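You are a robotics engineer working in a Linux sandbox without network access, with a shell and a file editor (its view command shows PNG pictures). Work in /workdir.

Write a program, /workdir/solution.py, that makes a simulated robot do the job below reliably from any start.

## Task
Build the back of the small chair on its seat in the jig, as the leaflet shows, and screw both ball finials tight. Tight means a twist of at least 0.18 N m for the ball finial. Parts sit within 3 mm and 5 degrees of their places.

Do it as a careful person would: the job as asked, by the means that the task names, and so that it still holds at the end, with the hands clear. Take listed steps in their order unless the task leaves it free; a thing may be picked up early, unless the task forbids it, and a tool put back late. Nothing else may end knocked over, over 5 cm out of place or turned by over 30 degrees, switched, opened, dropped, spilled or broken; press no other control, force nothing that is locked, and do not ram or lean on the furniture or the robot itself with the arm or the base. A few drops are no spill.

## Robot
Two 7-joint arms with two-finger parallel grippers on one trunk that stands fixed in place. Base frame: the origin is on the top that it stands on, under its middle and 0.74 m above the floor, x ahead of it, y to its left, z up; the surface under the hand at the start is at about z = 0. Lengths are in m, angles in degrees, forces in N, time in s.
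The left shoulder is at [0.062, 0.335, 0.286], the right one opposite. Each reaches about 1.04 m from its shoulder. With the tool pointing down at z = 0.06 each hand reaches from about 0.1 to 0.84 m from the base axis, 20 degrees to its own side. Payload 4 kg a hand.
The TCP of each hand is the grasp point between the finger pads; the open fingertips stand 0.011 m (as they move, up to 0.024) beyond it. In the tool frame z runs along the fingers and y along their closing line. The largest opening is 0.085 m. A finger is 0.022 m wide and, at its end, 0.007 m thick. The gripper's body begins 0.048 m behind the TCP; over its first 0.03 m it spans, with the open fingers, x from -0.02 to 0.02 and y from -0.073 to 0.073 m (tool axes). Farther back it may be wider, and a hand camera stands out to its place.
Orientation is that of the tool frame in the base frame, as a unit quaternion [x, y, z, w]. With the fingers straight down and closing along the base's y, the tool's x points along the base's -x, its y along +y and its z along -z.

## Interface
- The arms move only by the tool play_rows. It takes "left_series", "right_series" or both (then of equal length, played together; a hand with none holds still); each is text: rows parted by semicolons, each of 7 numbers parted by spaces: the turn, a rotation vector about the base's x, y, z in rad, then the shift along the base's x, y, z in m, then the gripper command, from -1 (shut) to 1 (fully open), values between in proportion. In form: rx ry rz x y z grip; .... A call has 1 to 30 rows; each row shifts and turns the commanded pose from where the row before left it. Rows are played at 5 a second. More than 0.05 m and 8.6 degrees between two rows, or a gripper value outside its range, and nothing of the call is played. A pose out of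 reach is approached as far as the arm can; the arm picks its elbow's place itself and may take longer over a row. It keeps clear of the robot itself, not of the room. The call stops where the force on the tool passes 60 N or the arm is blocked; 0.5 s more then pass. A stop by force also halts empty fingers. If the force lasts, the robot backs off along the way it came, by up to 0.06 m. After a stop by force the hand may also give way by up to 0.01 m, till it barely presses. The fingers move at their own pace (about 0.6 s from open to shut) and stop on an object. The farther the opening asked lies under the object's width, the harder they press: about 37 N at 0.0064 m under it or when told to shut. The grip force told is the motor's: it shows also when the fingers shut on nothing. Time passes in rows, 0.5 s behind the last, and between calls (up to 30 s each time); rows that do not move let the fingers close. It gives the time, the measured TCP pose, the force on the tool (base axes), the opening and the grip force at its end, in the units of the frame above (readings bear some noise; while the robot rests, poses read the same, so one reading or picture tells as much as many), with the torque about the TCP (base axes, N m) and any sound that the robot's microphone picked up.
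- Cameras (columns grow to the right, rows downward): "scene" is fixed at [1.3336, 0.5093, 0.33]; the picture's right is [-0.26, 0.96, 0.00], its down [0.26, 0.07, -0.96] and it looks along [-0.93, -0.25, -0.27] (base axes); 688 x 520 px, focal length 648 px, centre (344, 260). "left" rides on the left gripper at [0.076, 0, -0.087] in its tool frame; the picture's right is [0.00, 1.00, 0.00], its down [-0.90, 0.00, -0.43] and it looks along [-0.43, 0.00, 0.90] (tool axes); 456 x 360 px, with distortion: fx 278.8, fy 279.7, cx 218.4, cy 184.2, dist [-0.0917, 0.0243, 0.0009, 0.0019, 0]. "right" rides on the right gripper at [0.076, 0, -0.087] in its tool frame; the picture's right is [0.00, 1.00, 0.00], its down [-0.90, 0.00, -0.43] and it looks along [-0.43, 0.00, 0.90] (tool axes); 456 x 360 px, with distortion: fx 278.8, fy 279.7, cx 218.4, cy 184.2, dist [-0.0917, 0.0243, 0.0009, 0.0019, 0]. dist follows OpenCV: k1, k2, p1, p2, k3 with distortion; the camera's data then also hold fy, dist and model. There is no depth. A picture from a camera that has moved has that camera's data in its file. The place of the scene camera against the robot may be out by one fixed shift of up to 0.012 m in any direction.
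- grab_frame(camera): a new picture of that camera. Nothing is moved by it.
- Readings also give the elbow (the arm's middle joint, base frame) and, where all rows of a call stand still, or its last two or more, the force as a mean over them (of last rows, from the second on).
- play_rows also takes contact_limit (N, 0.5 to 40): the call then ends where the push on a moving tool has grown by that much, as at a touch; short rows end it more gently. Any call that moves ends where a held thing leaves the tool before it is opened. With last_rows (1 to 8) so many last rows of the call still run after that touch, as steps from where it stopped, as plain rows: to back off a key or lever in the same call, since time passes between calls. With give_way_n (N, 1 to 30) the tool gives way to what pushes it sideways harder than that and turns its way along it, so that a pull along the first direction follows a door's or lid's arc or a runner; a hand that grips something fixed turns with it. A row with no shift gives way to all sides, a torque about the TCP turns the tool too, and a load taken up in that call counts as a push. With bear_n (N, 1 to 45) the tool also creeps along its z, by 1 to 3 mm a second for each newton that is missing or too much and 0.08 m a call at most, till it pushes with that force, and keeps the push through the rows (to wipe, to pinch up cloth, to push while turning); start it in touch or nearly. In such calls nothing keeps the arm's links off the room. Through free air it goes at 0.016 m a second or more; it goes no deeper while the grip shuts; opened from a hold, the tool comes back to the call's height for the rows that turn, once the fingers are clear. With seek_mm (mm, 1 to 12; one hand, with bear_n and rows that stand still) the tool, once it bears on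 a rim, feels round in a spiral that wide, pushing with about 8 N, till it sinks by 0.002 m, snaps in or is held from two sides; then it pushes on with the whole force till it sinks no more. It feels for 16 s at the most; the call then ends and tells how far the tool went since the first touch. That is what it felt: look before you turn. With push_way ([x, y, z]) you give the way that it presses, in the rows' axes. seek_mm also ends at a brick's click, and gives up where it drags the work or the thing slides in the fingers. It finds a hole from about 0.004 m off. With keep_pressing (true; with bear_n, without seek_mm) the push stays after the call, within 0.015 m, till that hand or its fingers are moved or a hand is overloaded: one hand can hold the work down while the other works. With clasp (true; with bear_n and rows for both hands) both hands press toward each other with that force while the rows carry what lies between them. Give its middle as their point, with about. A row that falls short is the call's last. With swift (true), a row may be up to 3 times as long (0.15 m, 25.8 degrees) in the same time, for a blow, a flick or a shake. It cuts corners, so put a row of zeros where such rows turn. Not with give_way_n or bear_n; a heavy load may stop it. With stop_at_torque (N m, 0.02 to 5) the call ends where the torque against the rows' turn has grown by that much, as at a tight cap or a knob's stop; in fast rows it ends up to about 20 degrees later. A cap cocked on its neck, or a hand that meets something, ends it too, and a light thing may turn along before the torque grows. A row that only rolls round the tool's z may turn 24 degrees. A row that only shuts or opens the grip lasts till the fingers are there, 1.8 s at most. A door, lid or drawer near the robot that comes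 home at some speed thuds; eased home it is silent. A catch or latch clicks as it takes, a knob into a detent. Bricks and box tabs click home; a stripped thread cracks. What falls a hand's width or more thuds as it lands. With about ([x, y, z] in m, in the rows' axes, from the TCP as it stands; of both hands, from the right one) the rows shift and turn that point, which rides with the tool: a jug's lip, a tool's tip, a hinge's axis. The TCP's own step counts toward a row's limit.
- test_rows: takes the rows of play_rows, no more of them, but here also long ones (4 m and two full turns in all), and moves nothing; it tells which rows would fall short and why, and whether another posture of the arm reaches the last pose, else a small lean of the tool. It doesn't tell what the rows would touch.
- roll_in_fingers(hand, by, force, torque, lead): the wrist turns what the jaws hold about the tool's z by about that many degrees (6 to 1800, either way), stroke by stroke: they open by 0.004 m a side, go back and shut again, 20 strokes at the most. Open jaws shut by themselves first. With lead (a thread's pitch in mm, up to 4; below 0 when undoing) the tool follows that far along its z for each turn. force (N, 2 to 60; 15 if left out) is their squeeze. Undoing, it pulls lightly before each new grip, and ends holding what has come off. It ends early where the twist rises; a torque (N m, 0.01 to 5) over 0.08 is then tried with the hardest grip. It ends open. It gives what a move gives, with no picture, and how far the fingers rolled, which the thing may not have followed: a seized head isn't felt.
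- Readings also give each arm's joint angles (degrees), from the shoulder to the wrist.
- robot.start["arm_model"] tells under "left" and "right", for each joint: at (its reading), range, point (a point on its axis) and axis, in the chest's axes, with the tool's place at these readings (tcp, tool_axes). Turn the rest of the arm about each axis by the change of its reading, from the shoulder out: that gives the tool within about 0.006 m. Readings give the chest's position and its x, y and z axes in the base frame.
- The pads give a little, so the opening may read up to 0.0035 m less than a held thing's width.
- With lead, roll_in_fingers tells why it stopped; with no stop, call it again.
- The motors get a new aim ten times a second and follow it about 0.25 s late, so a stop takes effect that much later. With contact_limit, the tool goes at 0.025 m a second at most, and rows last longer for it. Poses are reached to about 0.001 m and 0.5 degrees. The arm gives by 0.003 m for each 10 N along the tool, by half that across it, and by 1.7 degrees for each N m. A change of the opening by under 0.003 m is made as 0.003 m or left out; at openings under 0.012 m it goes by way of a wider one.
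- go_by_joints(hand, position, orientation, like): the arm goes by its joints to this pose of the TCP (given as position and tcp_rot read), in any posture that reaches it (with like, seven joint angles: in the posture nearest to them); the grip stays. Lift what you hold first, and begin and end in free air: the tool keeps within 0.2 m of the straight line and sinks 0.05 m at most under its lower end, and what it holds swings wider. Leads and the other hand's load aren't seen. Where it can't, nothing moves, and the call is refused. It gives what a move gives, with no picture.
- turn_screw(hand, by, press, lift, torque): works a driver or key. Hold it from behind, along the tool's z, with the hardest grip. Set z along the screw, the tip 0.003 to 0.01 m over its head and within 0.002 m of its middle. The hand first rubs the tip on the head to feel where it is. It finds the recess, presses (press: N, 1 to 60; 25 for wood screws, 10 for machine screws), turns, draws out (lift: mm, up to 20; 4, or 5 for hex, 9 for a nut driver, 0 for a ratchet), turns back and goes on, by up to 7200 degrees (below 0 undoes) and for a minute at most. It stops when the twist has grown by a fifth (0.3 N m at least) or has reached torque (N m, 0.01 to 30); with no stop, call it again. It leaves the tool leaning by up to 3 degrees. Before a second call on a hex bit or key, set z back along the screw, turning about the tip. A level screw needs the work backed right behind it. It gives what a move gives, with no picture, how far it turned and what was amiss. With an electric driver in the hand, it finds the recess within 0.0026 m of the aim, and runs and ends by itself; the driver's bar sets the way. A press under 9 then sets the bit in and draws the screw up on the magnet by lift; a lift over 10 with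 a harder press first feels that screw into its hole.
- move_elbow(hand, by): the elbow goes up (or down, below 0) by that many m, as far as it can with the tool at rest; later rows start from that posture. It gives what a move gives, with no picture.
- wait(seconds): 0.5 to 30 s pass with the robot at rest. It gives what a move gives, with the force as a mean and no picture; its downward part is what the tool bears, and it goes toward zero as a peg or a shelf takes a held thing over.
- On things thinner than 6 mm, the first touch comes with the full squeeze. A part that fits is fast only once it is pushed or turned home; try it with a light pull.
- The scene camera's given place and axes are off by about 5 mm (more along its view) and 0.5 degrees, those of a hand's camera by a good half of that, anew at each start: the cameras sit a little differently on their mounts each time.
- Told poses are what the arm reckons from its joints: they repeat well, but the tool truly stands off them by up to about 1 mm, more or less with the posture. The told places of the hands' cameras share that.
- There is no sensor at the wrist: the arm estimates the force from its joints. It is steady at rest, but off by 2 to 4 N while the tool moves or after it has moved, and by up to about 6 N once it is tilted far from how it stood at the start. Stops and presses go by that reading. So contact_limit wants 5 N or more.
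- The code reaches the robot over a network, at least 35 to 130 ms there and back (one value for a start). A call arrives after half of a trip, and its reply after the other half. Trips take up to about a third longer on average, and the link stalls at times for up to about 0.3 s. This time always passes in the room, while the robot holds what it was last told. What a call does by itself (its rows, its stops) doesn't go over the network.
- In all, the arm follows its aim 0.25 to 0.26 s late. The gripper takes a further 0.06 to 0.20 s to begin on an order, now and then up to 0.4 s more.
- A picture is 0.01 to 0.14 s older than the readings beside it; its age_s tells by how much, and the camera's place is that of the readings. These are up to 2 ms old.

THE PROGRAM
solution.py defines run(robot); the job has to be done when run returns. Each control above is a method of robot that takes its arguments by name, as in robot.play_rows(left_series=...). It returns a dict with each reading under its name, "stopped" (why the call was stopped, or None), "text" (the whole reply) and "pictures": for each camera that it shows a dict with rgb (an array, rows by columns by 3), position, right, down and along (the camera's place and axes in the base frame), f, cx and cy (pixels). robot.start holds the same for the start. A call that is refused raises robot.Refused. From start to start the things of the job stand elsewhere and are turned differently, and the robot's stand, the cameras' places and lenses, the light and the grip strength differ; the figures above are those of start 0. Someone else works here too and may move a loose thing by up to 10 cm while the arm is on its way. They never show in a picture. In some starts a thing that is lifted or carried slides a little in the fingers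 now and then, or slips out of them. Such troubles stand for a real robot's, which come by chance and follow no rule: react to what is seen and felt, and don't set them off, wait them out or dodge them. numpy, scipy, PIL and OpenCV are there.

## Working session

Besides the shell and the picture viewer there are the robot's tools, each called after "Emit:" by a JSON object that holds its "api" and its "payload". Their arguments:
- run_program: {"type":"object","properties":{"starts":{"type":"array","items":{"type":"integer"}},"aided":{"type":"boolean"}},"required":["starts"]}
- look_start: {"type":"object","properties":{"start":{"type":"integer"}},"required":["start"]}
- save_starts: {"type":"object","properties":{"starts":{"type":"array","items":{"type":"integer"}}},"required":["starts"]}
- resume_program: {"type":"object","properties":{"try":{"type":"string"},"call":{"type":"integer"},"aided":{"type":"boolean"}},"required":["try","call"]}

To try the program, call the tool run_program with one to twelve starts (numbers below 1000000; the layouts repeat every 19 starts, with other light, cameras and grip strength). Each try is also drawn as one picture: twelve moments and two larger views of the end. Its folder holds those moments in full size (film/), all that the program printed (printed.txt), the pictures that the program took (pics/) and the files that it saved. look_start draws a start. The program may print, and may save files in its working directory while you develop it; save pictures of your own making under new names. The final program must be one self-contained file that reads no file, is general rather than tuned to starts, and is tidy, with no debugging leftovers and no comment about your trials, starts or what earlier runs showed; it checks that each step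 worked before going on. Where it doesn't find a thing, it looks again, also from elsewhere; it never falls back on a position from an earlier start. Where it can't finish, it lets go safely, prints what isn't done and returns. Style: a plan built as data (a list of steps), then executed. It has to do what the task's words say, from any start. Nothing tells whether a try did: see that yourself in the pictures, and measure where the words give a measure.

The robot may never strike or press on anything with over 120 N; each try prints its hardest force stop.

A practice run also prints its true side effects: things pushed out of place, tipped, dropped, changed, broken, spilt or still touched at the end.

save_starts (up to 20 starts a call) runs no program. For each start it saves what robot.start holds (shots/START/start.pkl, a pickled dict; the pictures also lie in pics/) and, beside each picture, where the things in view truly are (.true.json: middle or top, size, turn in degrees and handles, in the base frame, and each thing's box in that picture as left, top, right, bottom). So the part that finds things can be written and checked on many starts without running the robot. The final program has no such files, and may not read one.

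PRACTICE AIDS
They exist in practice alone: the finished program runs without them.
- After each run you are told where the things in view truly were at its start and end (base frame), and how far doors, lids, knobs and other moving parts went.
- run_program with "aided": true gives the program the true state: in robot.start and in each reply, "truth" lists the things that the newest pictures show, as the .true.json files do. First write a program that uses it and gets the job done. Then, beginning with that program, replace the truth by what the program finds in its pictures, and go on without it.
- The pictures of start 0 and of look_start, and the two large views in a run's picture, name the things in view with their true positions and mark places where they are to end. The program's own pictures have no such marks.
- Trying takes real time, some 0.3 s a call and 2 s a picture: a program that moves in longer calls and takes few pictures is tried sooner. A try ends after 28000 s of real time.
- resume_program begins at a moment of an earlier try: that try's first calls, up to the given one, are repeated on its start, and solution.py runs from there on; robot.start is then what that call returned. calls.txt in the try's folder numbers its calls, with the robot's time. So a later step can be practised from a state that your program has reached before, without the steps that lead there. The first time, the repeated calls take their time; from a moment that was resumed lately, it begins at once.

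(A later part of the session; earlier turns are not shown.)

```bash
cd /workdir && sed -n 1,270p src/70_cell.py
```

```text
# ------------------------------------------------------------------------------- the work

# Where a part may be laid down for a new grasp, in mm in the jig's frame.
ON_SEAT = (0, -40, SEAT_TOP)
LAY_BYS = [(290, 0, 0), (290, 100, 0), (380, 0, 0), (0, 260, 0), ON_SEAT]

# Where a part is tried when it misses its hole: in mm across and along the closing line, the likeliest first.
PECKS = sorted(itertools.product((0, 2.5, -2.5, 5, -5), (0, 2.5, -2.5)), key=lambda at: math.hypot(at[0], 1.4 * at[1]))
ON_RIM = (0, 5.5)  # where it surely misses


class Part:
    """A part, at rest or in a hand. local is its pose in the tool frame while it is held."""

    def __init__(self, kind, pose, sure=False):
        self.kind, self.hand, self.local, self.built = kind, None, None, False
        self.leave(pose, sure)

    @property
    def pose(self):
        return self.hand.pose @ self.local if self.hand else self.rest

    def join(self, hand, local):
        self.hand, self.local, hand.load = hand, local, self

    def leave(self, pose, sure=False):
        """It rests here now; if that isn't sure, it is looked at before it is touched."""
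        if self.kind.round and abs(pose[2, 2]) < 0.95:
            pose = frame(np.cross(Z, pose[:3, 2]), pose[:3, 2], pose[:3, 3])
        if self.hand:
            self.hand.load = None
        self.hand, self.rest, self.sure, self.lost_at = None, pose, sure, None

    def lose(self):
        spot = carry(self.pose, self.kind.solid.middle)
        self.leave(self.rest)
        self.lost_at = spot

    def off(self, goal):
        """How far it is from a goal: sideways, upward (at its worse end) and in angle."""
        goal = min(goal @ np.array(self.kind.alike), key=lambda pose: apart(pose, self.pose)[1])
        miss = carry(self.pose, self.kind.ends) - carry(goal, self.kind.ends)
        angle = math.degrees(math.acos(min(self.pose[2, 2], 1))) if self.kind.round else apart(goal, self.pose)[1]
        return np.linalg.norm(miss.mean(0)[:2]), miss[np.argmax(np.abs(miss[:, 2])), 2], angle

    def sits(self, goal, thread=0.0):
        """Whether it is in its place, or has no more than its thread to go."""
        sideways, upward, angle = self.off(goal)
        return (sideways < (4.5 if thread else 3) * MM and angle < (12 if thread else 5)
                and -4.5 * MM < upward < 2.5 * MM + thread)


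class Cell:
    """The robot and what it knows of its table."""

    def __init__(self, robot):
        self.robot, readings = robot, dict(robot.start)
        self.hands = self.left, self.right = [Hand(robot, readings, side) for side in ("left", "right")]
        self.body = [(TABLE, shift()), (MAST, shift()), *((COLUMN, shift(*hand.shoulder[:2])) for hand in self.hands)]
        self.fixtures, self.parts, self.shunned, self.unknown = [], [], [], [(UNKNOWN, shift())]
        self.table = self.jig = self.rack = self.lookout = self.taken = None
        self.wayside = shift(*self.right.shoulder[:2] + (0.34, -0.12), 0.4) @ turn(Z, -20) @ turn(X, 180)

    def things(self, *without):
        return [*self.body, *self.fixtures, *((part.kind.solid, part.pose) for part in self.parts
                                              if part not in without and part.lost_at is None)]

    def room(self, hand):
        other = self.right if hand is self.left else self.left
        return Room([*self.things(hand.load), *self.unknown, (other.solid, other.pose)])

    def stand(self, hand, part, pose, *extra):
        return Stand(hand, part.kind, pose, [*self.things(part), *extra], self.shunned)

    def travel(self, hand, *goals):
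        """Bring a hand to the first goal that it can reach. If need be, the right arm makes way."""
        def arrives():
            room = self.room(hand)
            return any(hand.go(goal, room) for goal in goals)

        if abs(hand.read("joint angles")[2]) > 45 and not hand.load:
            hand.unwind(self.room(hand))
        if arrives():
            return
        if hand is self.left and not self.right.load:
            self.travel(self.right, self.wayside)
            if arrives():
                return
        hand.unwind(self.room(hand))
        if not arrives():
            raise Setback(f"the {hand.side} hand finds no free way")

    # ------------------------------------------------------------------------ looking

    def look(self, hand):
        picture = hand.call("grab_frame", camera=hand.side)["pictures"][hand.side]
        return View(picture, hand.mount, hand.pose, [(each.solid, each.pose) for each in self.hands])

    def look_round(self, hand, points, distance, count, *without):
        views = []
        for _ in range(count):
            self.travel(hand, *hand.viewpoints(points, distance, self.room(hand), self.things(*without), views)[:6])
            views.append(self.look(hand))
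        return views

    def scan(self):
        """Pictures of all that the left arm reaches: from an outer arc, then straight down from an inner."""
        self.travel(self.right, self.wayside)
        foot = self.left.shoulder * (1, 1, 0)
        eyes = [frame(heading(bearing - 90), 0.18 * heading(bearing) - Z, foot + 0.76 * heading(bearing) + 0.46 * Z)
                for bearing in (-12, 6, 24)]
        eyes += [frame(heading(bearing), -Z, foot + 0.48 * heading(bearing) + 0.54 * Z)
                 for bearing in range(38, -89, -21)]
        views = []
        for eye in eyes:
            self.travel(self.left, eye @ inverse(CAMERA))
            views.append(self.look(self.left))
        return views

    def survey(self):
        """Find the jig, the rack, the leaflet and the parts, and learn how the cameras sit."""
        self.fixtures, self.parts, self.unknown = [], [], [(UNKNOWN, shift())]
        views = self.scan()
        self.table = find_table(views)
        guesses = find_footprint(views, JIG, 0.02, lambda view: view.wood, self.table, [])
        jig = best_fit(views, JIG, guesses, (10, 10, 0, 0, 0, 3), []).pose
        views += self.look_round(self.left, carry(jig, JIG.corners) + 0.03 * Z, 0.42, 4)
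        jig = calibrate(views, jig, (5, 5, 0, 0, 0, 1))
        if jig.quality < 0.55:
            raise Setback("the jig with the seat is not to be seen")
        self.jig = jig.pose
        self.fixtures.append((JIG, self.jig))
        self.find_rack(views)
        guesses = find_footprint(views, LEAFLET, 0.0, lambda view: ~view.blue, self.table, self.things())
        guesses = [guess @ shift(x) for guess in guesses[::2] for x in np.linspace(-0.05, 0.05, 5)]
        self.fixtures.append((LEAFLET, best_fit(views, LEAFLET, guesses, (20, 20, 0, 0, 0, 5), self.things()).pose))
        points = lattice(self.table.middle, max(self.table.high - self.table.middle), (0.008, 0.016), 4 * MM)
        for kind in (RAIL, CREST, FINIAL, FINIAL):
            found = self.search(views, points, kind, [])
            self.parts.append(Part(kind, found[0].pose if found else self.jig))
            if not found:
                self.parts[-1].lose()
        self.unknown = []
        self.post_lookout()

    def find_rack(self, views):
        def stocked(rack):
            return sum(merit(fit(views, kind.solid, rack @ pose, (1, 1, 0, 0, 0, 0), reaches=(3,)))
                       for kind, pose in RACK_HOLES)

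        guesses = find_footprint(views, RACK, 0.024, lambda view: ~view.wood & ~view.blue, self.table, self.fixtures)
        found = max((fit(views, RACK, guess, (10, 10, 0, 0, 0, 3)) for guess in guesses),
                    key=lambda each: stocked(each.pose))
        self.parts = [Part(kind, found.pose @ pose, sure=True) for kind, pose in RACK_HOLES]
        found = fit(views, RACK, found.pose, (2, 2, 0, 0, 0, 1), self.things())
        if found.quality < 0.55:
            raise Setback("the rack is not to be seen")
        self.rack = found.pose
        self.fixtures.append((RACK, self.rack))
        for part, (_, pose) in zip(self.parts, RACK_HOLES):
            part.rest = self.rack @ pose

    def post_lookout(self):
        """Find the right hand a place from which it sees the chair's back, and learn how its camera sits."""
        room, back = Room(self.things()), carry(self.jig, (0, 0.095, 0.17))
        for aside in sorted(range(-60, 61, 10), key=abs):
            sight = unit(self.jig[:3, :3] @ heading(90 + aside) - 0.36 * Z)
            self.lookout = frame(np.cross(Z, sight), sight, back - 0.4 * sight) @ turn(X, -8) @ inverse(CAMERA)
            if self.right.ease(self.lookout) > 18 and self.right.passes(room, [self.lookout], 0.03):
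                break
        else:
            raise Setback("the right hand has no place to watch from")
        self.stand_back()
        views = self.look_round(self.right, carry(self.jig, JIG.corners) + 0.03 * Z, 0.36, 2)
        self.travel(self.right, self.lookout)
        views.append(self.look(self.right))
        if calibrate(views, self.jig, [0] * 6).quality < 0.5:
            raise Setback("the right camera does not see the jig")

    def search(self, views, points, kind, guesses):
        """Fits of a part of this kind to the guesses and to unknown wood, the best first."""
        known = [thing for thing in self.things() if thing[0] not in (TABLE, JIG, RACK)]
        lumps = find_lumps(views, points, self.table, self.jig, known)
        found = [best_fit(views, kind.solid, poses, [10] * 6, self.things())
                 for poses in [[guess] for guess in guesses] + [poses_in(kind, lump) for lump in lumps]]
        return sorted((each for each in found if each.quality > 0.55 and merit(each) > 15), key=merit, reverse=True)

    def confirm(self, part):
        """Look closely at where a part is thought to be. Tells whether it is there."""
        kind, solid = part.kind, part.kind.solid
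        points = carry(part.pose, solid.skin[::len(solid.skin) // 40])
        views = self.look_round(self.left, points, 0.17 + 0.4 * kind.size.max(), 3, part)
        found = best_fit(views, solid, likenesses(kind, part.pose), [6] * 3 + [10] * 3, self.things(part))
        if found.quality < 0.62 or found.count < 0.6 * kind.size.max() / solid.spacing:
            part.lose()
            return False
        part.leave(found.pose, sure=True)
        flat = bedded(kind, part.pose)
        if np.abs(carry(flat, solid.corners) - carry(part.pose, solid.corners)).max() < 4 * MM:
            lying = fit(views, solid, flat, (2, 2, 0, 0, 0, 3), self.things(part), shift(*carry(flat, solid.middle)))
            if lying.quality > found.quality - 0.15:
                part.leave(lying.pose, sure=True)
        return True

    def locate(self, part, goal):
        """Find a part: where it was, then round the spot where it was lost, then all over the table."""
        self.travel(self.right, self.wayside)
        if part.lost_at is None and self.confirm(part):
            return
        spot, guesses = part.lost_at * (1, 1, 0) + 0.03 * Z, [part.rest, goal]
        around = spot + 0.13 * np.array([heading(bearing) for bearing in range(0, 360, 30)])
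        for look, points in (
                (lambda: self.look_round(self.left, around, 0.4, 4),
                 lattice(spot, 0.3, np.arange(0.004, 0.15, 0.004), 4 * MM)),
                (self.scan, lattice(self.table.middle, max(self.table.high - self.table.middle),
                                    np.arange(0.005, 0.06, 0.005), 5 * MM))):
            for found in self.search(look(), points, part.kind, guesses)[:2]:
                part.leave(found.pose)
                if self.confirm(part):
                    return
        part.lost_at = spot
        raise Setback(f"the {part.kind.name} is nowhere to be seen")

    def watch(self, part):
        """See with both cameras whether a part has slid or swung in the fingers, by more than they may err."""
        tool, kind = part.hand.pose, part.kind
        down = unit(tool[:3, :3] @ (-tool[2, :3] * (1, 0, 1)))
        guesses = [shift(*down * slide * MM) @ part.pose for slide in range(-5, 50, 5)]
        found = best_fit([self.look(hand) for hand in self.hands], kind.solid, guesses, (4, 0, 4, 0, 3, 0),
                         self.things(part), tool @ place(0, 0, 12), (6, 4, 3, 2, 2))
        moves = carry(found.pose, kind.ends) - carry(part.pose, kind.ends)
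        slide = down * (moves.mean(0) @ down)
        if found.quality > 0.5 and np.linalg.norm(moves - slide, axis=1).max() > 4 * MM:
            part.local = inverse(tool) @ found.pose
        elif found.quality > 0.5 and np.linalg.norm(slide) > 3 * MM:
            part.local = inverse(tool) @ shift(*slide) @ part.pose

    def inspect(self, part, goal, thread=0.0):
        """See where a part is that was left at its goal: at a glance, and closely if there is any doubt."""
        self.travel(self.right, self.lookout)
        guesses = [raised(goal, height * MM) for height in (0, 5, 10)]
        found = best_fit([self.look(self.right), self.look(self.left)], part.kind.solid, guesses,
                         (0.5, 0.5, 4, 0.5, 0.5, 0.5), self.things(part), reaches=(4, 3, 2, 2))
        if found.quality > 0.55:
            part.leave(found.pose, sure=True)
        if not (part.sure and part.sits(goal, thread)):
            self.locate(part, goal)

    # ----------------------------------------------------------------------- handling

    def withdraw(self, hand):
        """Go straight up till the fingers are free to open, and open them."""
        room = self.room(hand)
        for height in np.arange(0.04, 0.3, 0.02):
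            high = hand.lifted(hand.aim, hand.aim[2, 3] + height)
            if room.clear(gripper(OPEN), high, 15 * MM):
                break
        hand.move(high, 0.015)
        hand.jaws(OPEN)

    def shut_on(self, hand, part, hold):
        """Close the fingers on a part. They centre and align it, but for what lies in the pads' plane."""
        miss = inverse(hand.pose) @ hold.pose @ hold.grasp.pose
        hand.jaws(0)
        if not -5 < hand.width - hold.grasp.width < 4:
            hand.jaws(hold.opening)
            raise Setback(f"the fingers did not close on the {part.kind.name} as they should")
        return shift(miss[0, 3], 0, miss[2, 3]) @ turn(Y * miss[0, 2]) @ inverse(hold.grasp.pose)

    def reach_for(self, hand, part, hold):
```

```bash
cd /workdir && sed -n 271,510p src/70_cell.py; cat dev/wrap.py dev/hook.py dev/mk.sh dev/t3.py dev/ed.py
```

```text
        """Bring the open fingers round a part, after a last look that it is still there."""
        hand.jaws(hold.opening)
        self.travel(hand, raised(hold.pose @ hold.grasp.pose, HOVER))
        part.sure = False
        found = fit([self.look(hand)], part.kind.solid, hold.pose, (1, 1, 0.3, 0.3, 0.3, 0.3), self.things(part))
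        if found.count > 15 and (found.quality < 0.4 or apart(found.pose, hold.pose)[0] > 3.5 * MM):
            raise Setback(f"the {part.kind.name} is no longer where it was")
        tool = hold.pose @ hold.grasp.pose
        hand.settle(raised(tool, HOVER), 12 * MM * Z)
        hand.feel(raised(hand.aim, tool[2, 3] - hand.pose[2, 3]), 8)
        if hand.pose[2, 3] - tool[2, 3] > 3 * MM:
            raise Setback(f"the fingers met something over the {part.kind.name}")

    def pick(self, hand, part, hold):
        self.reach_for(hand, part, hold)
        part.join(hand, self.shut_on(hand, part, hold))
        self.taken = hold
        hand.move(raised(hand.aim, hold.lead + 0.02), 0.008)

    def lower(self, hand, part, hold, aside):
        """Bring a held part down, so far aside of its goal, till it bears. Tells how high it then stands."""
        def height():
            return part.pose[2, 3] - hold.pose[2, 3]

        tool = hold.pose @ inverse(part.local)
        tool[:3, 3] += (aside[0] * np.cross(tool[:3, 1], Z) + aside[1] * tool[:3, 1]) * MM
        over = hand.lifted(tool, tool[2, 3] + hold.lead + min(height() + 4 * MM, HOVER))
        hand.move(raised(hand.aim, over[2, 3] - hand.aim[2, 3]), 0.008)
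        hand.move(over)
        hand.settle(over, part.local[:3, 3])
        bottom = raised(hand.aim, -height() - 0.03)
        hand.feel(bottom, 9 if hold.lead else 6, 0.003)
        if hold.lead > 0.01 and height() < hold.lead - 3 * MM:
            hand.feel(bottom, 18, 0.003)
        return height()

    def insert(self, hand, part, hold):
        """Peck round till a part goes in: down to its goal's height, or deeper than the rim by its lead."""
        rim = -np.inf
        for aside in [ON_RIM] * bool(0 < hold.lead < 0.01) + PECKS + PECKS[:1]:
            height = self.lower(hand, part, hold, aside)
            rim = max(rim, height)
            if (not hold.lead or abs(height) < min(hold.lead - 5 * MM, 5 * MM)
                    or rim - height > 0.8 * hold.lead - 0.7 * MM):
                return True
        return False

    def put(self, hand, part, hold, watched=False):
        """Set a held part down, or push it home, and let it go."""
        for _ in range(2):
            tool = hold.pose @ inverse(part.local)
            self.travel(hand, hand.lifted(tool, tool[2, 3] + hold.lead + HOVER))
            if watched:
                self.travel(self.right, self.lookout)
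                self.watch(part)
            if self.insert(hand, part, hold):
                break
        else:
            raise Setback(f"the {part.kind.name} does not go in")
        part.leave(hold.pose)
        hand.jaws(hold.opening)
        self.withdraw(hand)

    def free_holes(self, part):
        """The stands that the rack has free for a part."""
        room = Room([thing for thing in self.things(part) if thing[0] is not RACK])
        return [self.stand(self.left, part, self.rack @ pose) for kind, pose in RACK_HOLES
                if kind is part.kind and room.clear(kind.solid, self.rack @ pose, 2 * MM)]

    def lay_bys(self, hand, part, lying, spot):
        """The stands in which a part, turned like this, lies clear at a spot on the table or the seat."""
        solid, room = part.kind.solid, Room(self.things(part))
        lying = lying @ shift(*-solid.middle)
        lying = raised(lying, -carry(lying, solid.corners)[:, 2].min())
        poses = [self.jig @ place(*spot) @ yaw @ lying for yaw in half_turns(12)]
        return [self.stand(hand, part, pose) for pose in poses
                if room.clear(solid, raised(pose, 0.011), 0.01) and (
                    np.abs(carry(inverse(self.jig) @ pose, solid.corners)[:, 1]).max() < 0.13 if spot is ON_SEAT
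                    else self.table.within(carry(pose, solid.corners), -0.04).all())]

    def detour(self, part, start, end):
        """The way to a stand from which a part can be taken anew: a hole in the rack, or a lay-by."""
        holes, lying = self.free_holes(part), laid_flat(part.kind, part.pose)
        way, least = NO_ROUTE, np.inf
        for stops in itertools.chain([holes], (self.lay_bys(self.left, part, lying, spot) for spot in LAY_BYS)):
            for stop in stops:
                first = route(start, stop, least)
                onward = min(route(stop, stand, least - first.cost).cost + extra for stand, extra in
                             [(end, 0)] + [(hole, 10) for hole in holes if hole is not stop])
                if first.cost + onward < least:
                    way, least = first, first.cost + onward
            if least < 14:
                break
        return way

    def roll_over(self, part, start):
        """Turn a fallen rail by a quarter toward upright: the right hand takes it over and sets it down."""
        kind, (giver, taker) = part.kind, self.hands
        lying = turn(X, 90) if part.pose[2, 2] < -0.7 else shift()
        rests = self.lay_bys(taker, part, lying, ON_SEAT)
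        gives = sorted((hold for rest in rests for hold in itertools.islice(rest.ranked(), 40)), key=lambda hold: hold.cost)
        room, spots = Room(self.things(part)), [carry(self.jig, (0, -0.1, z)) for z in (0.17, 0.25)]
        for take, give in itertools.product(itertools.islice(start.ranked(), 12), gives):
            first, second = take.grasp, give.grasp
            if abs(first.pose[:3, 2] @ second.pose[:3, 2]) > 0.3 or not all(
                    Room([(gripper(first.width + 30), first.pose @ shift(z=-away))]).clear(
                        gripper(OPEN), second.pose @ shift(z=-back), 8 * MM)
                    for away, back in ((0, 0), (0, 0.03), (0, 0.06), (0.03, 0), (0.06, 0))):
                continue
            for pose in meetings(giver, taker, first, second, spots):
                if room.clear(kind.solid, pose, 0.04) and all(
                        room.clear(gripper(OPEN), pose @ grasp.pose, 0.02) for grasp in (first, second)):
                    return self.hand_over(part, take, pose, give)
        raise Setback(f"there is no way to turn the {kind.name} over")

    def hand_over(self, part, take, meeting, give):
        giver, taker = self.hands
        self.pick(giver, part, take)
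        self.travel(giver, meeting @ take.grasp.pose)
        self.travel(taker, meeting @ give.grasp.pose @ shift(z=-0.07))
        self.watch(part)
        taker.move(part.pose @ give.grasp.pose @ shift(z=-0.045))
        if taker.feel(part.pose @ give.grasp.pose, 8):
            raise Setback(f"the right hand met the {part.kind.name} too early")
        local = self.shut_on(taker, part, give._replace(pose=part.pose, opening=OPEN))
        giver.load = None
        part.join(taker, local)
        self.taken = give
        giver.jaws(min(take.grasp.width + 30, OPEN))
        giver.move(giver.aim @ shift(z=-0.07), 0.015)
        giver.jaws(OPEN)
        self.stand_back()
        self.put(taker, part, give)

    def stand_back(self):
        self.travel(self.left, self.left.home(azimuth(carry(self.jig, (0.35, 0.1, 0)) - self.left.shoulder)))

    @contextmanager
    def trying(self, part, hold):
        """If what follows fails, other than by a slip, this pose of the tool is shunned from then on."""
        try:
            yield
        except Setback:
            if part.lost_at is None:
                self.shunned.append(hold.pose @ hold.grasp.pose)
            raise

    def bring(self, part, goal):
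        """Take a part to its goal, or, where no grasp serves at both ends, a step nearer."""
        start = self.stand(self.left, part, part.pose, (self.right.solid, self.right.pose))
        end = self.stand(self.left, part, goal, (self.right.solid, self.lookout))
        way = route(start, end)
        direct = way.cost < np.inf
        if not direct:
            self.travel(self.right, self.wayside)
            start = self.stand(self.left, part, part.pose)
            if part.kind.axis[0] and part.pose[2, 2] < 0.7:
                self.roll_over(part, start)
                return False
            way = self.detour(part, start, end)
        if not way.take:
            part.sure = False
            raise Setback(f"there is no way to grasp the {part.kind.name}")
        with self.trying(part, way.take):
            self.pick(self.left, part, way.take)
        with self.trying(part, way.give):
            self.put(self.left, part, way.give, watched=direct)
        return direct

    def set_in(self, part, goal, thread=0.0):
        """Get a part to sit at its goal, or by its thread's length over it."""
        for _ in range(6):
            if not part.sure:
                self.locate(part, goal)
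            if part.sits(goal, thread):
                return
            if self.bring(part, raised(goal, thread)):
                self.inspect(part, goal, thread)
        raise Setback(f"the {part.kind.name} does not come to sit in its place")

    # -------------------------------------------------------------------------- steps

    def next_part(self, kind, goal):
        """The loose part of this kind that is to be found again, or else the nearest."""
        return min((part for part in self.parts if part.kind is kind and not part.built),
                   key=lambda part: (part.lost_at is None, apart(part.pose, goal)[0]))

    def build(self, kind, spot):
        goal = self.jig @ place(*spot)
        part = self.next_part(kind, goal)
        self.set_in(part, goal)
        part.leave(goal, sure=True)
        part.built = True

    def screw_on(self, kind, spot, thread):
        goal, hand = self.jig @ place(*spot), self.left
        part = self.next_part(kind, goal)
        self.set_in(part, goal, thread * MM)
        hold = next(self.stand(hand, part, raised(goal, np.clip(part.off(goal)[1], 0, thread * MM))).ranked(), None)
        if not hold:
            raise Setback(f"the {kind.name} is out of reach")
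        with self.trying(part, hold):
            self.reach_for(hand, part, hold)
            tight = hand.screw()
            hand.jaws(hold.opening)
            self.withdraw(hand)
            self.inspect(part, goal)
            if not (tight and part.sits(goal)):
                raise Setback(f"the {kind.name} is not tight")
        part.leave(goal, sure=True)
        part.built = True

    def check(self):
        """Look the whole back over once more."""
        self.travel(self.right, self.wayside)
        views = self.look_round(self.left, np.vstack([carry(part.pose, part.kind.ends) for part in self.parts]), 0.38, 3)
        for part in self.parts:
            found = fit(views, part.kind.solid, part.pose, (1, 1, 3, 1, 1, 1), self.things(part))
            if found.quality < 0.5 or not Part(part.kind, found.pose).sits(part.pose):
                raise Setback(f"a {part.kind.name} is not seen in its place")

    def let_go(self):
        """Empty the hands safely: what they hold goes back to where it came from, or down till it touches."""
        for hand in self.hands:
            part = hand.load
            try:
                if part:
                    self.put(hand, part, self.taken)
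            except (Setback, self.robot.Refused):
                if hand.load:
                    part.lose()
                    hand.feel(raised(hand.aim, -0.3), 8)
                    hand.jaws(round(hand.width) + 10)
            if hand.opening < OPEN:
                self.withdraw(hand)



# ---- dev wrapper
import traceback
VERBOSE=False
def kind_of(n): return POST if 'post' in n else SPINDLE if 'spindle' in n else SPLAT if 'splat' in n else RAIL if 'lower' in n else CREST if 'crest' in n else FINIAL if 'finial' in n else None
def terr(kind,pose):
    best=None
    for t in SPY.truth or []:
        if kind_of(t['name']) is kind:
            d=carry(pose,kind.solid.middle)-np.array(t['centre'])
            if best is None or np.linalg.norm(d)<best[0]: best=(np.linalg.norm(d),'err%s tilt%s/%.0f'%((d*1000).round(1),t.get('tilt'),np.degrees(np.arccos(np.clip(pose[2,2],-1,1)))))
    return best[1] if best else ''
def log(*a): print('   [%d %.0fs]'%(SPY.n,SPY.last['t']),*a)
def wrap(cls,name,after=None,before=None):
    f=getattr(cls,name)
    def g(self,*a,**k):
        b=before(self,*a,**k) if before else None
        out=f(self,*a,**k)
        if after: after(self,out,b,*a,**k)
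        return out
    setattr(cls,name,g)
LASTFIT=[None]
_best_fit=best_fit
def best_fit(*a,**k):
    LASTFIT[0]=_best_fit(*a,**k); return LASTFIT[0]
def q(): return 'q%.2f n%d'%LASTFIT[0][1:]
def _survey(c,*_):
    log('jig',(c.jig[:3,3]*1000).round(1),'yaw %.2f'%azimuth(c.jig[:3,0]),'rack',(carry(inverse(c.jig),c.rack[:3,3])*1000).round(1),'%.2f'%azimuth(c.rack[:3,0]),'lost',[p.kind.name for p in c.parts if p.lost_at is not None])
    for h in c.hands: log(h.side,(h.mount.error[:3]*1000).round(1),np.degrees(h.mount.error[3:]).round(2),'cast %.2f'%h.mount.cast)
wrap(Cell,'post_lookout',_survey)
wrap(Cell,'confirm',lambda c,o,b,p:log('confirm',p.kind.name,o,q(),terr(p.kind,p.pose)))
wrap(Cell,'watch',lambda c,o,b,p,*a:log('watch',q(),'seen',((LASTFIT[0].pose-b)[:3,3]*1000).round(1),'%.1f'%apart(LASTFIT[0].pose,b)[1],'MOVED' if apart(p.pose,b)[0]>1e-4 else '',terr(p.kind,p.pose)),lambda c,p,*a:p.pose)
wrap(Cell,'inspect',lambda c,o,b,p,goal,*a:log('inspect',q(),'off',(np.array(p.off(goal))*(1000,1000,1)).round(1),terr(p.kind,p.pose)))
wrap(Cell,'pick',lambda c,o,b,h,p,hold:log('picked',p.kind.name,'tilt %.0f cost %.1f open %d width %.1f'%(np.degrees(np.arccos(np.clip(-h.pose[2,2],-1,1))),hold.cost,hold.opening,h.width)))
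wrap(Cell,'search',lambda c,o,b,v,p,k,g:log('search',k.name,[('%.2f'%f.quality,f.count) for f in o[:3]]))
wrap(Cell,'lower',lambda c,o,b,h,p,hold,a:log('lower',a,'h %.1f of %.0f'%(o*1000,hold.lead*1000),'w %.1f'%h.width))
wrap(Hand,'screw',lambda h,o,b:log('screw',o,'q7 %.0f'%h.read('joint angles')[6],'w %.1f'%h.width))
_follow=Hand.follow
def follow(h,path):
    q0=h.read('joint angles')
    try: _follow(h,path)
    except Setback as e:
        log('follow failed',len(path),'goal',path[-1][:3,3],path[-1][:3,2],'miss',((h.pose-path[-1])[:3,3]*1000).round(1),'%.1f'%apart(h.pose,path[-1])[1],'q',q0.round(),h.read('joint angles').round(),'min ease %.0f'%h.ease(np.array(path),180).min(),SPY.text.split('chest axes')[-1].split('\n',1)[-1][:200].replace('\n',' | '))
        raise
Hand.follow=follow
_shut=Cell.shut_on
def shut_on(c,h,p,hold):
    w=[]; j=h.jaws
    def jaws(o): j(o); w.append(round(h.width,1))
    h.jaws=jaws
    try: return _shut(c,h,p,hold)
    except Setback: log('shut widths',w,'expected',hold.grasp.width,'miss',((h.pose-hold.pose@hold.grasp.pose)[:3,3]*1000).round(1)); raise
    finally: del h.jaws
Cell.shut_on=shut_on
_run=run
def run(robot):
    global SPY
    SPY=Spy(robot)
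    try: _run(SPY)
    except Exception: print(traceback.format_exc()[-1500:])
    log('end; cpu %.0f'%time.process_time())
    save_shots()

# ---- dev hooks
import pickle, time
np.set_printoptions(precision=2, suppress=True, linewidth=220)
SHOTS=[]; LOG=[]; say=print
def print(*a): LOG.append(' '.join(str(x) for x in a))
class Spy:
    def __init__(s,robot):
        s.robot=robot; s.start=robot.start; s.Refused=robot.Refused; s.last=dict(robot.start); s.n=0; s.truth=robot.start.get('truth'); s.text=''
    def __getattr__(s,name):
        def f(**k):
            s.n+=1
            out=getattr(s.robot,name)(**k); s.text=out['text']
            if name=='grab_frame':
                s.last.update(out)
                pic=dict(out['pictures'][k['camera']]); pic['png']=cv2.imencode('.png',np.asarray(pic.pop('rgb'),np.uint8))[1]
                SHOTS.append(dict(pic=pic,cam=k['camera'],tag=str(s.n),truth=out.get('truth'),read={a:b for a,b in s.last.items() if a not in('pictures','text','truth','arm_model')}))
            elif name=='test_rows':
                if 'every row' not in out['text']: print('   [%d] test_rows:'%s.n,out['text'][:160].replace('\n',' | '))
            else:
                s.last.update(out)
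                if name not in('play_rows','wait'): print('   [%d] %s'%(s.n,name),out['stopped'],out['text'].split('chest axes')[-1].split('\n',1)[-1][:200].replace('\n',' | ') if name!='go_by_joints' else '')
                elif out['stopped'] and 'contact_limit' not in k: print('   [%d] STOP'%s.n,out['stopped'][:200])
            if out.get('truth'): s.truth=out['truth']
            return out
        return f
def save_shots():
    pickle.dump(SHOTS,open('shots.pkl','wb')); open('log.txt','w').write('\n'.join(LOG)+'\n')
    say(' | '.join(l[:90] for l in LOG if l[:1]!=' ' and not l.startswith(('done','stopped')))[-600:])
#!/bin/sh
cd /workdir; cat src/*.py dev/hook.py dev/wrap.py "$@" > solution.py; python3 -m py_compile solution.py && echo built
exec(open('dev/all.py').read())
import json,sys
class Fake:
    class Refused(Exception): pass
    def __init__(s,st): s.start=st
def cell_for(i):
    st=pickle.load(open(f'shots/{i}/start.pkl','rb'))
    TR={}
    for f in glob.glob(f'shots/{i}/**/*.true.json',recursive=True):
        j=json.load(open(f)); j=j if isinstance(j,list) else j.get('things',j)
        for t in j: TR[(t['name'],tuple(t['centre']))]=t
    TR=list(TR.values()); c=Cell(Fake(st)); 
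    p=min((np.array(t['centre']) for t in tru(TR,'post')),key=lambda c:c[0])
    c.jig=seat_true([dict(name='seat',centre=p+carry(turn(Z,45),(0.35,-0.09,0)))]); c.rack=c.jig@place(-315,25,0)
    lf=tru(TR,'leaflet')[0]; c.fixtures=[(JIG,c.jig),(RACK,c.rack),(LEAFLET,shift(*lf['centre'][:2])@turn(Z,lf['yaw']))]
    c.parts=[Part(k,c.rack@p,True) for k,p in RACK_HOLES]+[Part(kind_of(t['name']),true_pose(t)) for t in TR if kind_of(t['name']) in (RAIL,CREST,FINIAL)]
    c.table=Solid([carry(c.jig,np.array(box((-0.7,0.7),(-0.2,0.5),(-0.05,0.3))))/MM],spacing=1000); c.unknown=[]; room=Room(c.things())
    back=carry(c.jig,(0,.095,.17))
    for aside in sorted(range(-60, 61, 10), key=abs):
        sight = unit(c.jig[:3, :3] @ heading(90 + aside) - 0.36 * Z)
        c.lookout = frame(np.cross(Z, sight), sight, back - 0.4 * sight) @ turn(X, -8) @ inverse(CAMERA)
        if c.right.ease(c.lookout) > 18 and c.right.passes(room, [c.lookout], 0.03): break
    else: aside=None
    c.aside=aside
    return c
def desc(h):
    T=h.pose@h.grasp.pose; return 't%.0f c%.1f'%(np.degrees(np.arccos(-T[2,2].clip(-1,1))),h.cost)
if __name__=='__main__':
  for i in eval(sys.argv[1]):
    c=cell_for(i); out=[]; t0=time.time()
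    for step in PLAN[1:-1]:
        kind,spot=step.arguments[:2]; goal=c.jig@place(*spot)
        try: part=c.next_part(kind,goal)
        except ValueError: out.append('missing'); continue
        th=c.things(part)
        start=c.stand(c.left,part,part.pose,*[(gripper(85),c.lookout)]*part.sure); end=c.stand(c.left,part,raised(goal,0.006*(kind is FINIAL)),(gripper(85),c.lookout))
        if i==0: print(kind.name,start.lead,end.lead,len(kind.beds))
        w=route(start,end)
        if w.take: 
            if w.cost>0.01: out.append('%s(%s>%s)'%(kind.name[:4],desc(w.take),desc(w.give)))
        else:
            w=c.detour(part,start,end)
            out.append('%s VIA %s'%(kind.name,w.take and (desc(w.take),desc(w.give),w.take.grasp.width,(carry(inverse(c.jig),w.give.pose[:3,3])*1000).round(-1))))
        part.leave(goal); part.built=True
    print(i,c.aside,*out,'%.0fs'%(time.time()-t0))
def sub(f,*pairs):
    f='/workdir/'+f; s=open(f).read()
    for a,b in pairs:
        if isinstance(a,tuple):
            i=s.index(a[0]); j=s.index(a[1],i) if a[1] else len(s); s=s[:i]+b+s[j:]
        else:
            assert s.count(a)==1,(f,a,s.count(a)); s=s.replace(a,b)
    open(f,'w').write(s)
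```

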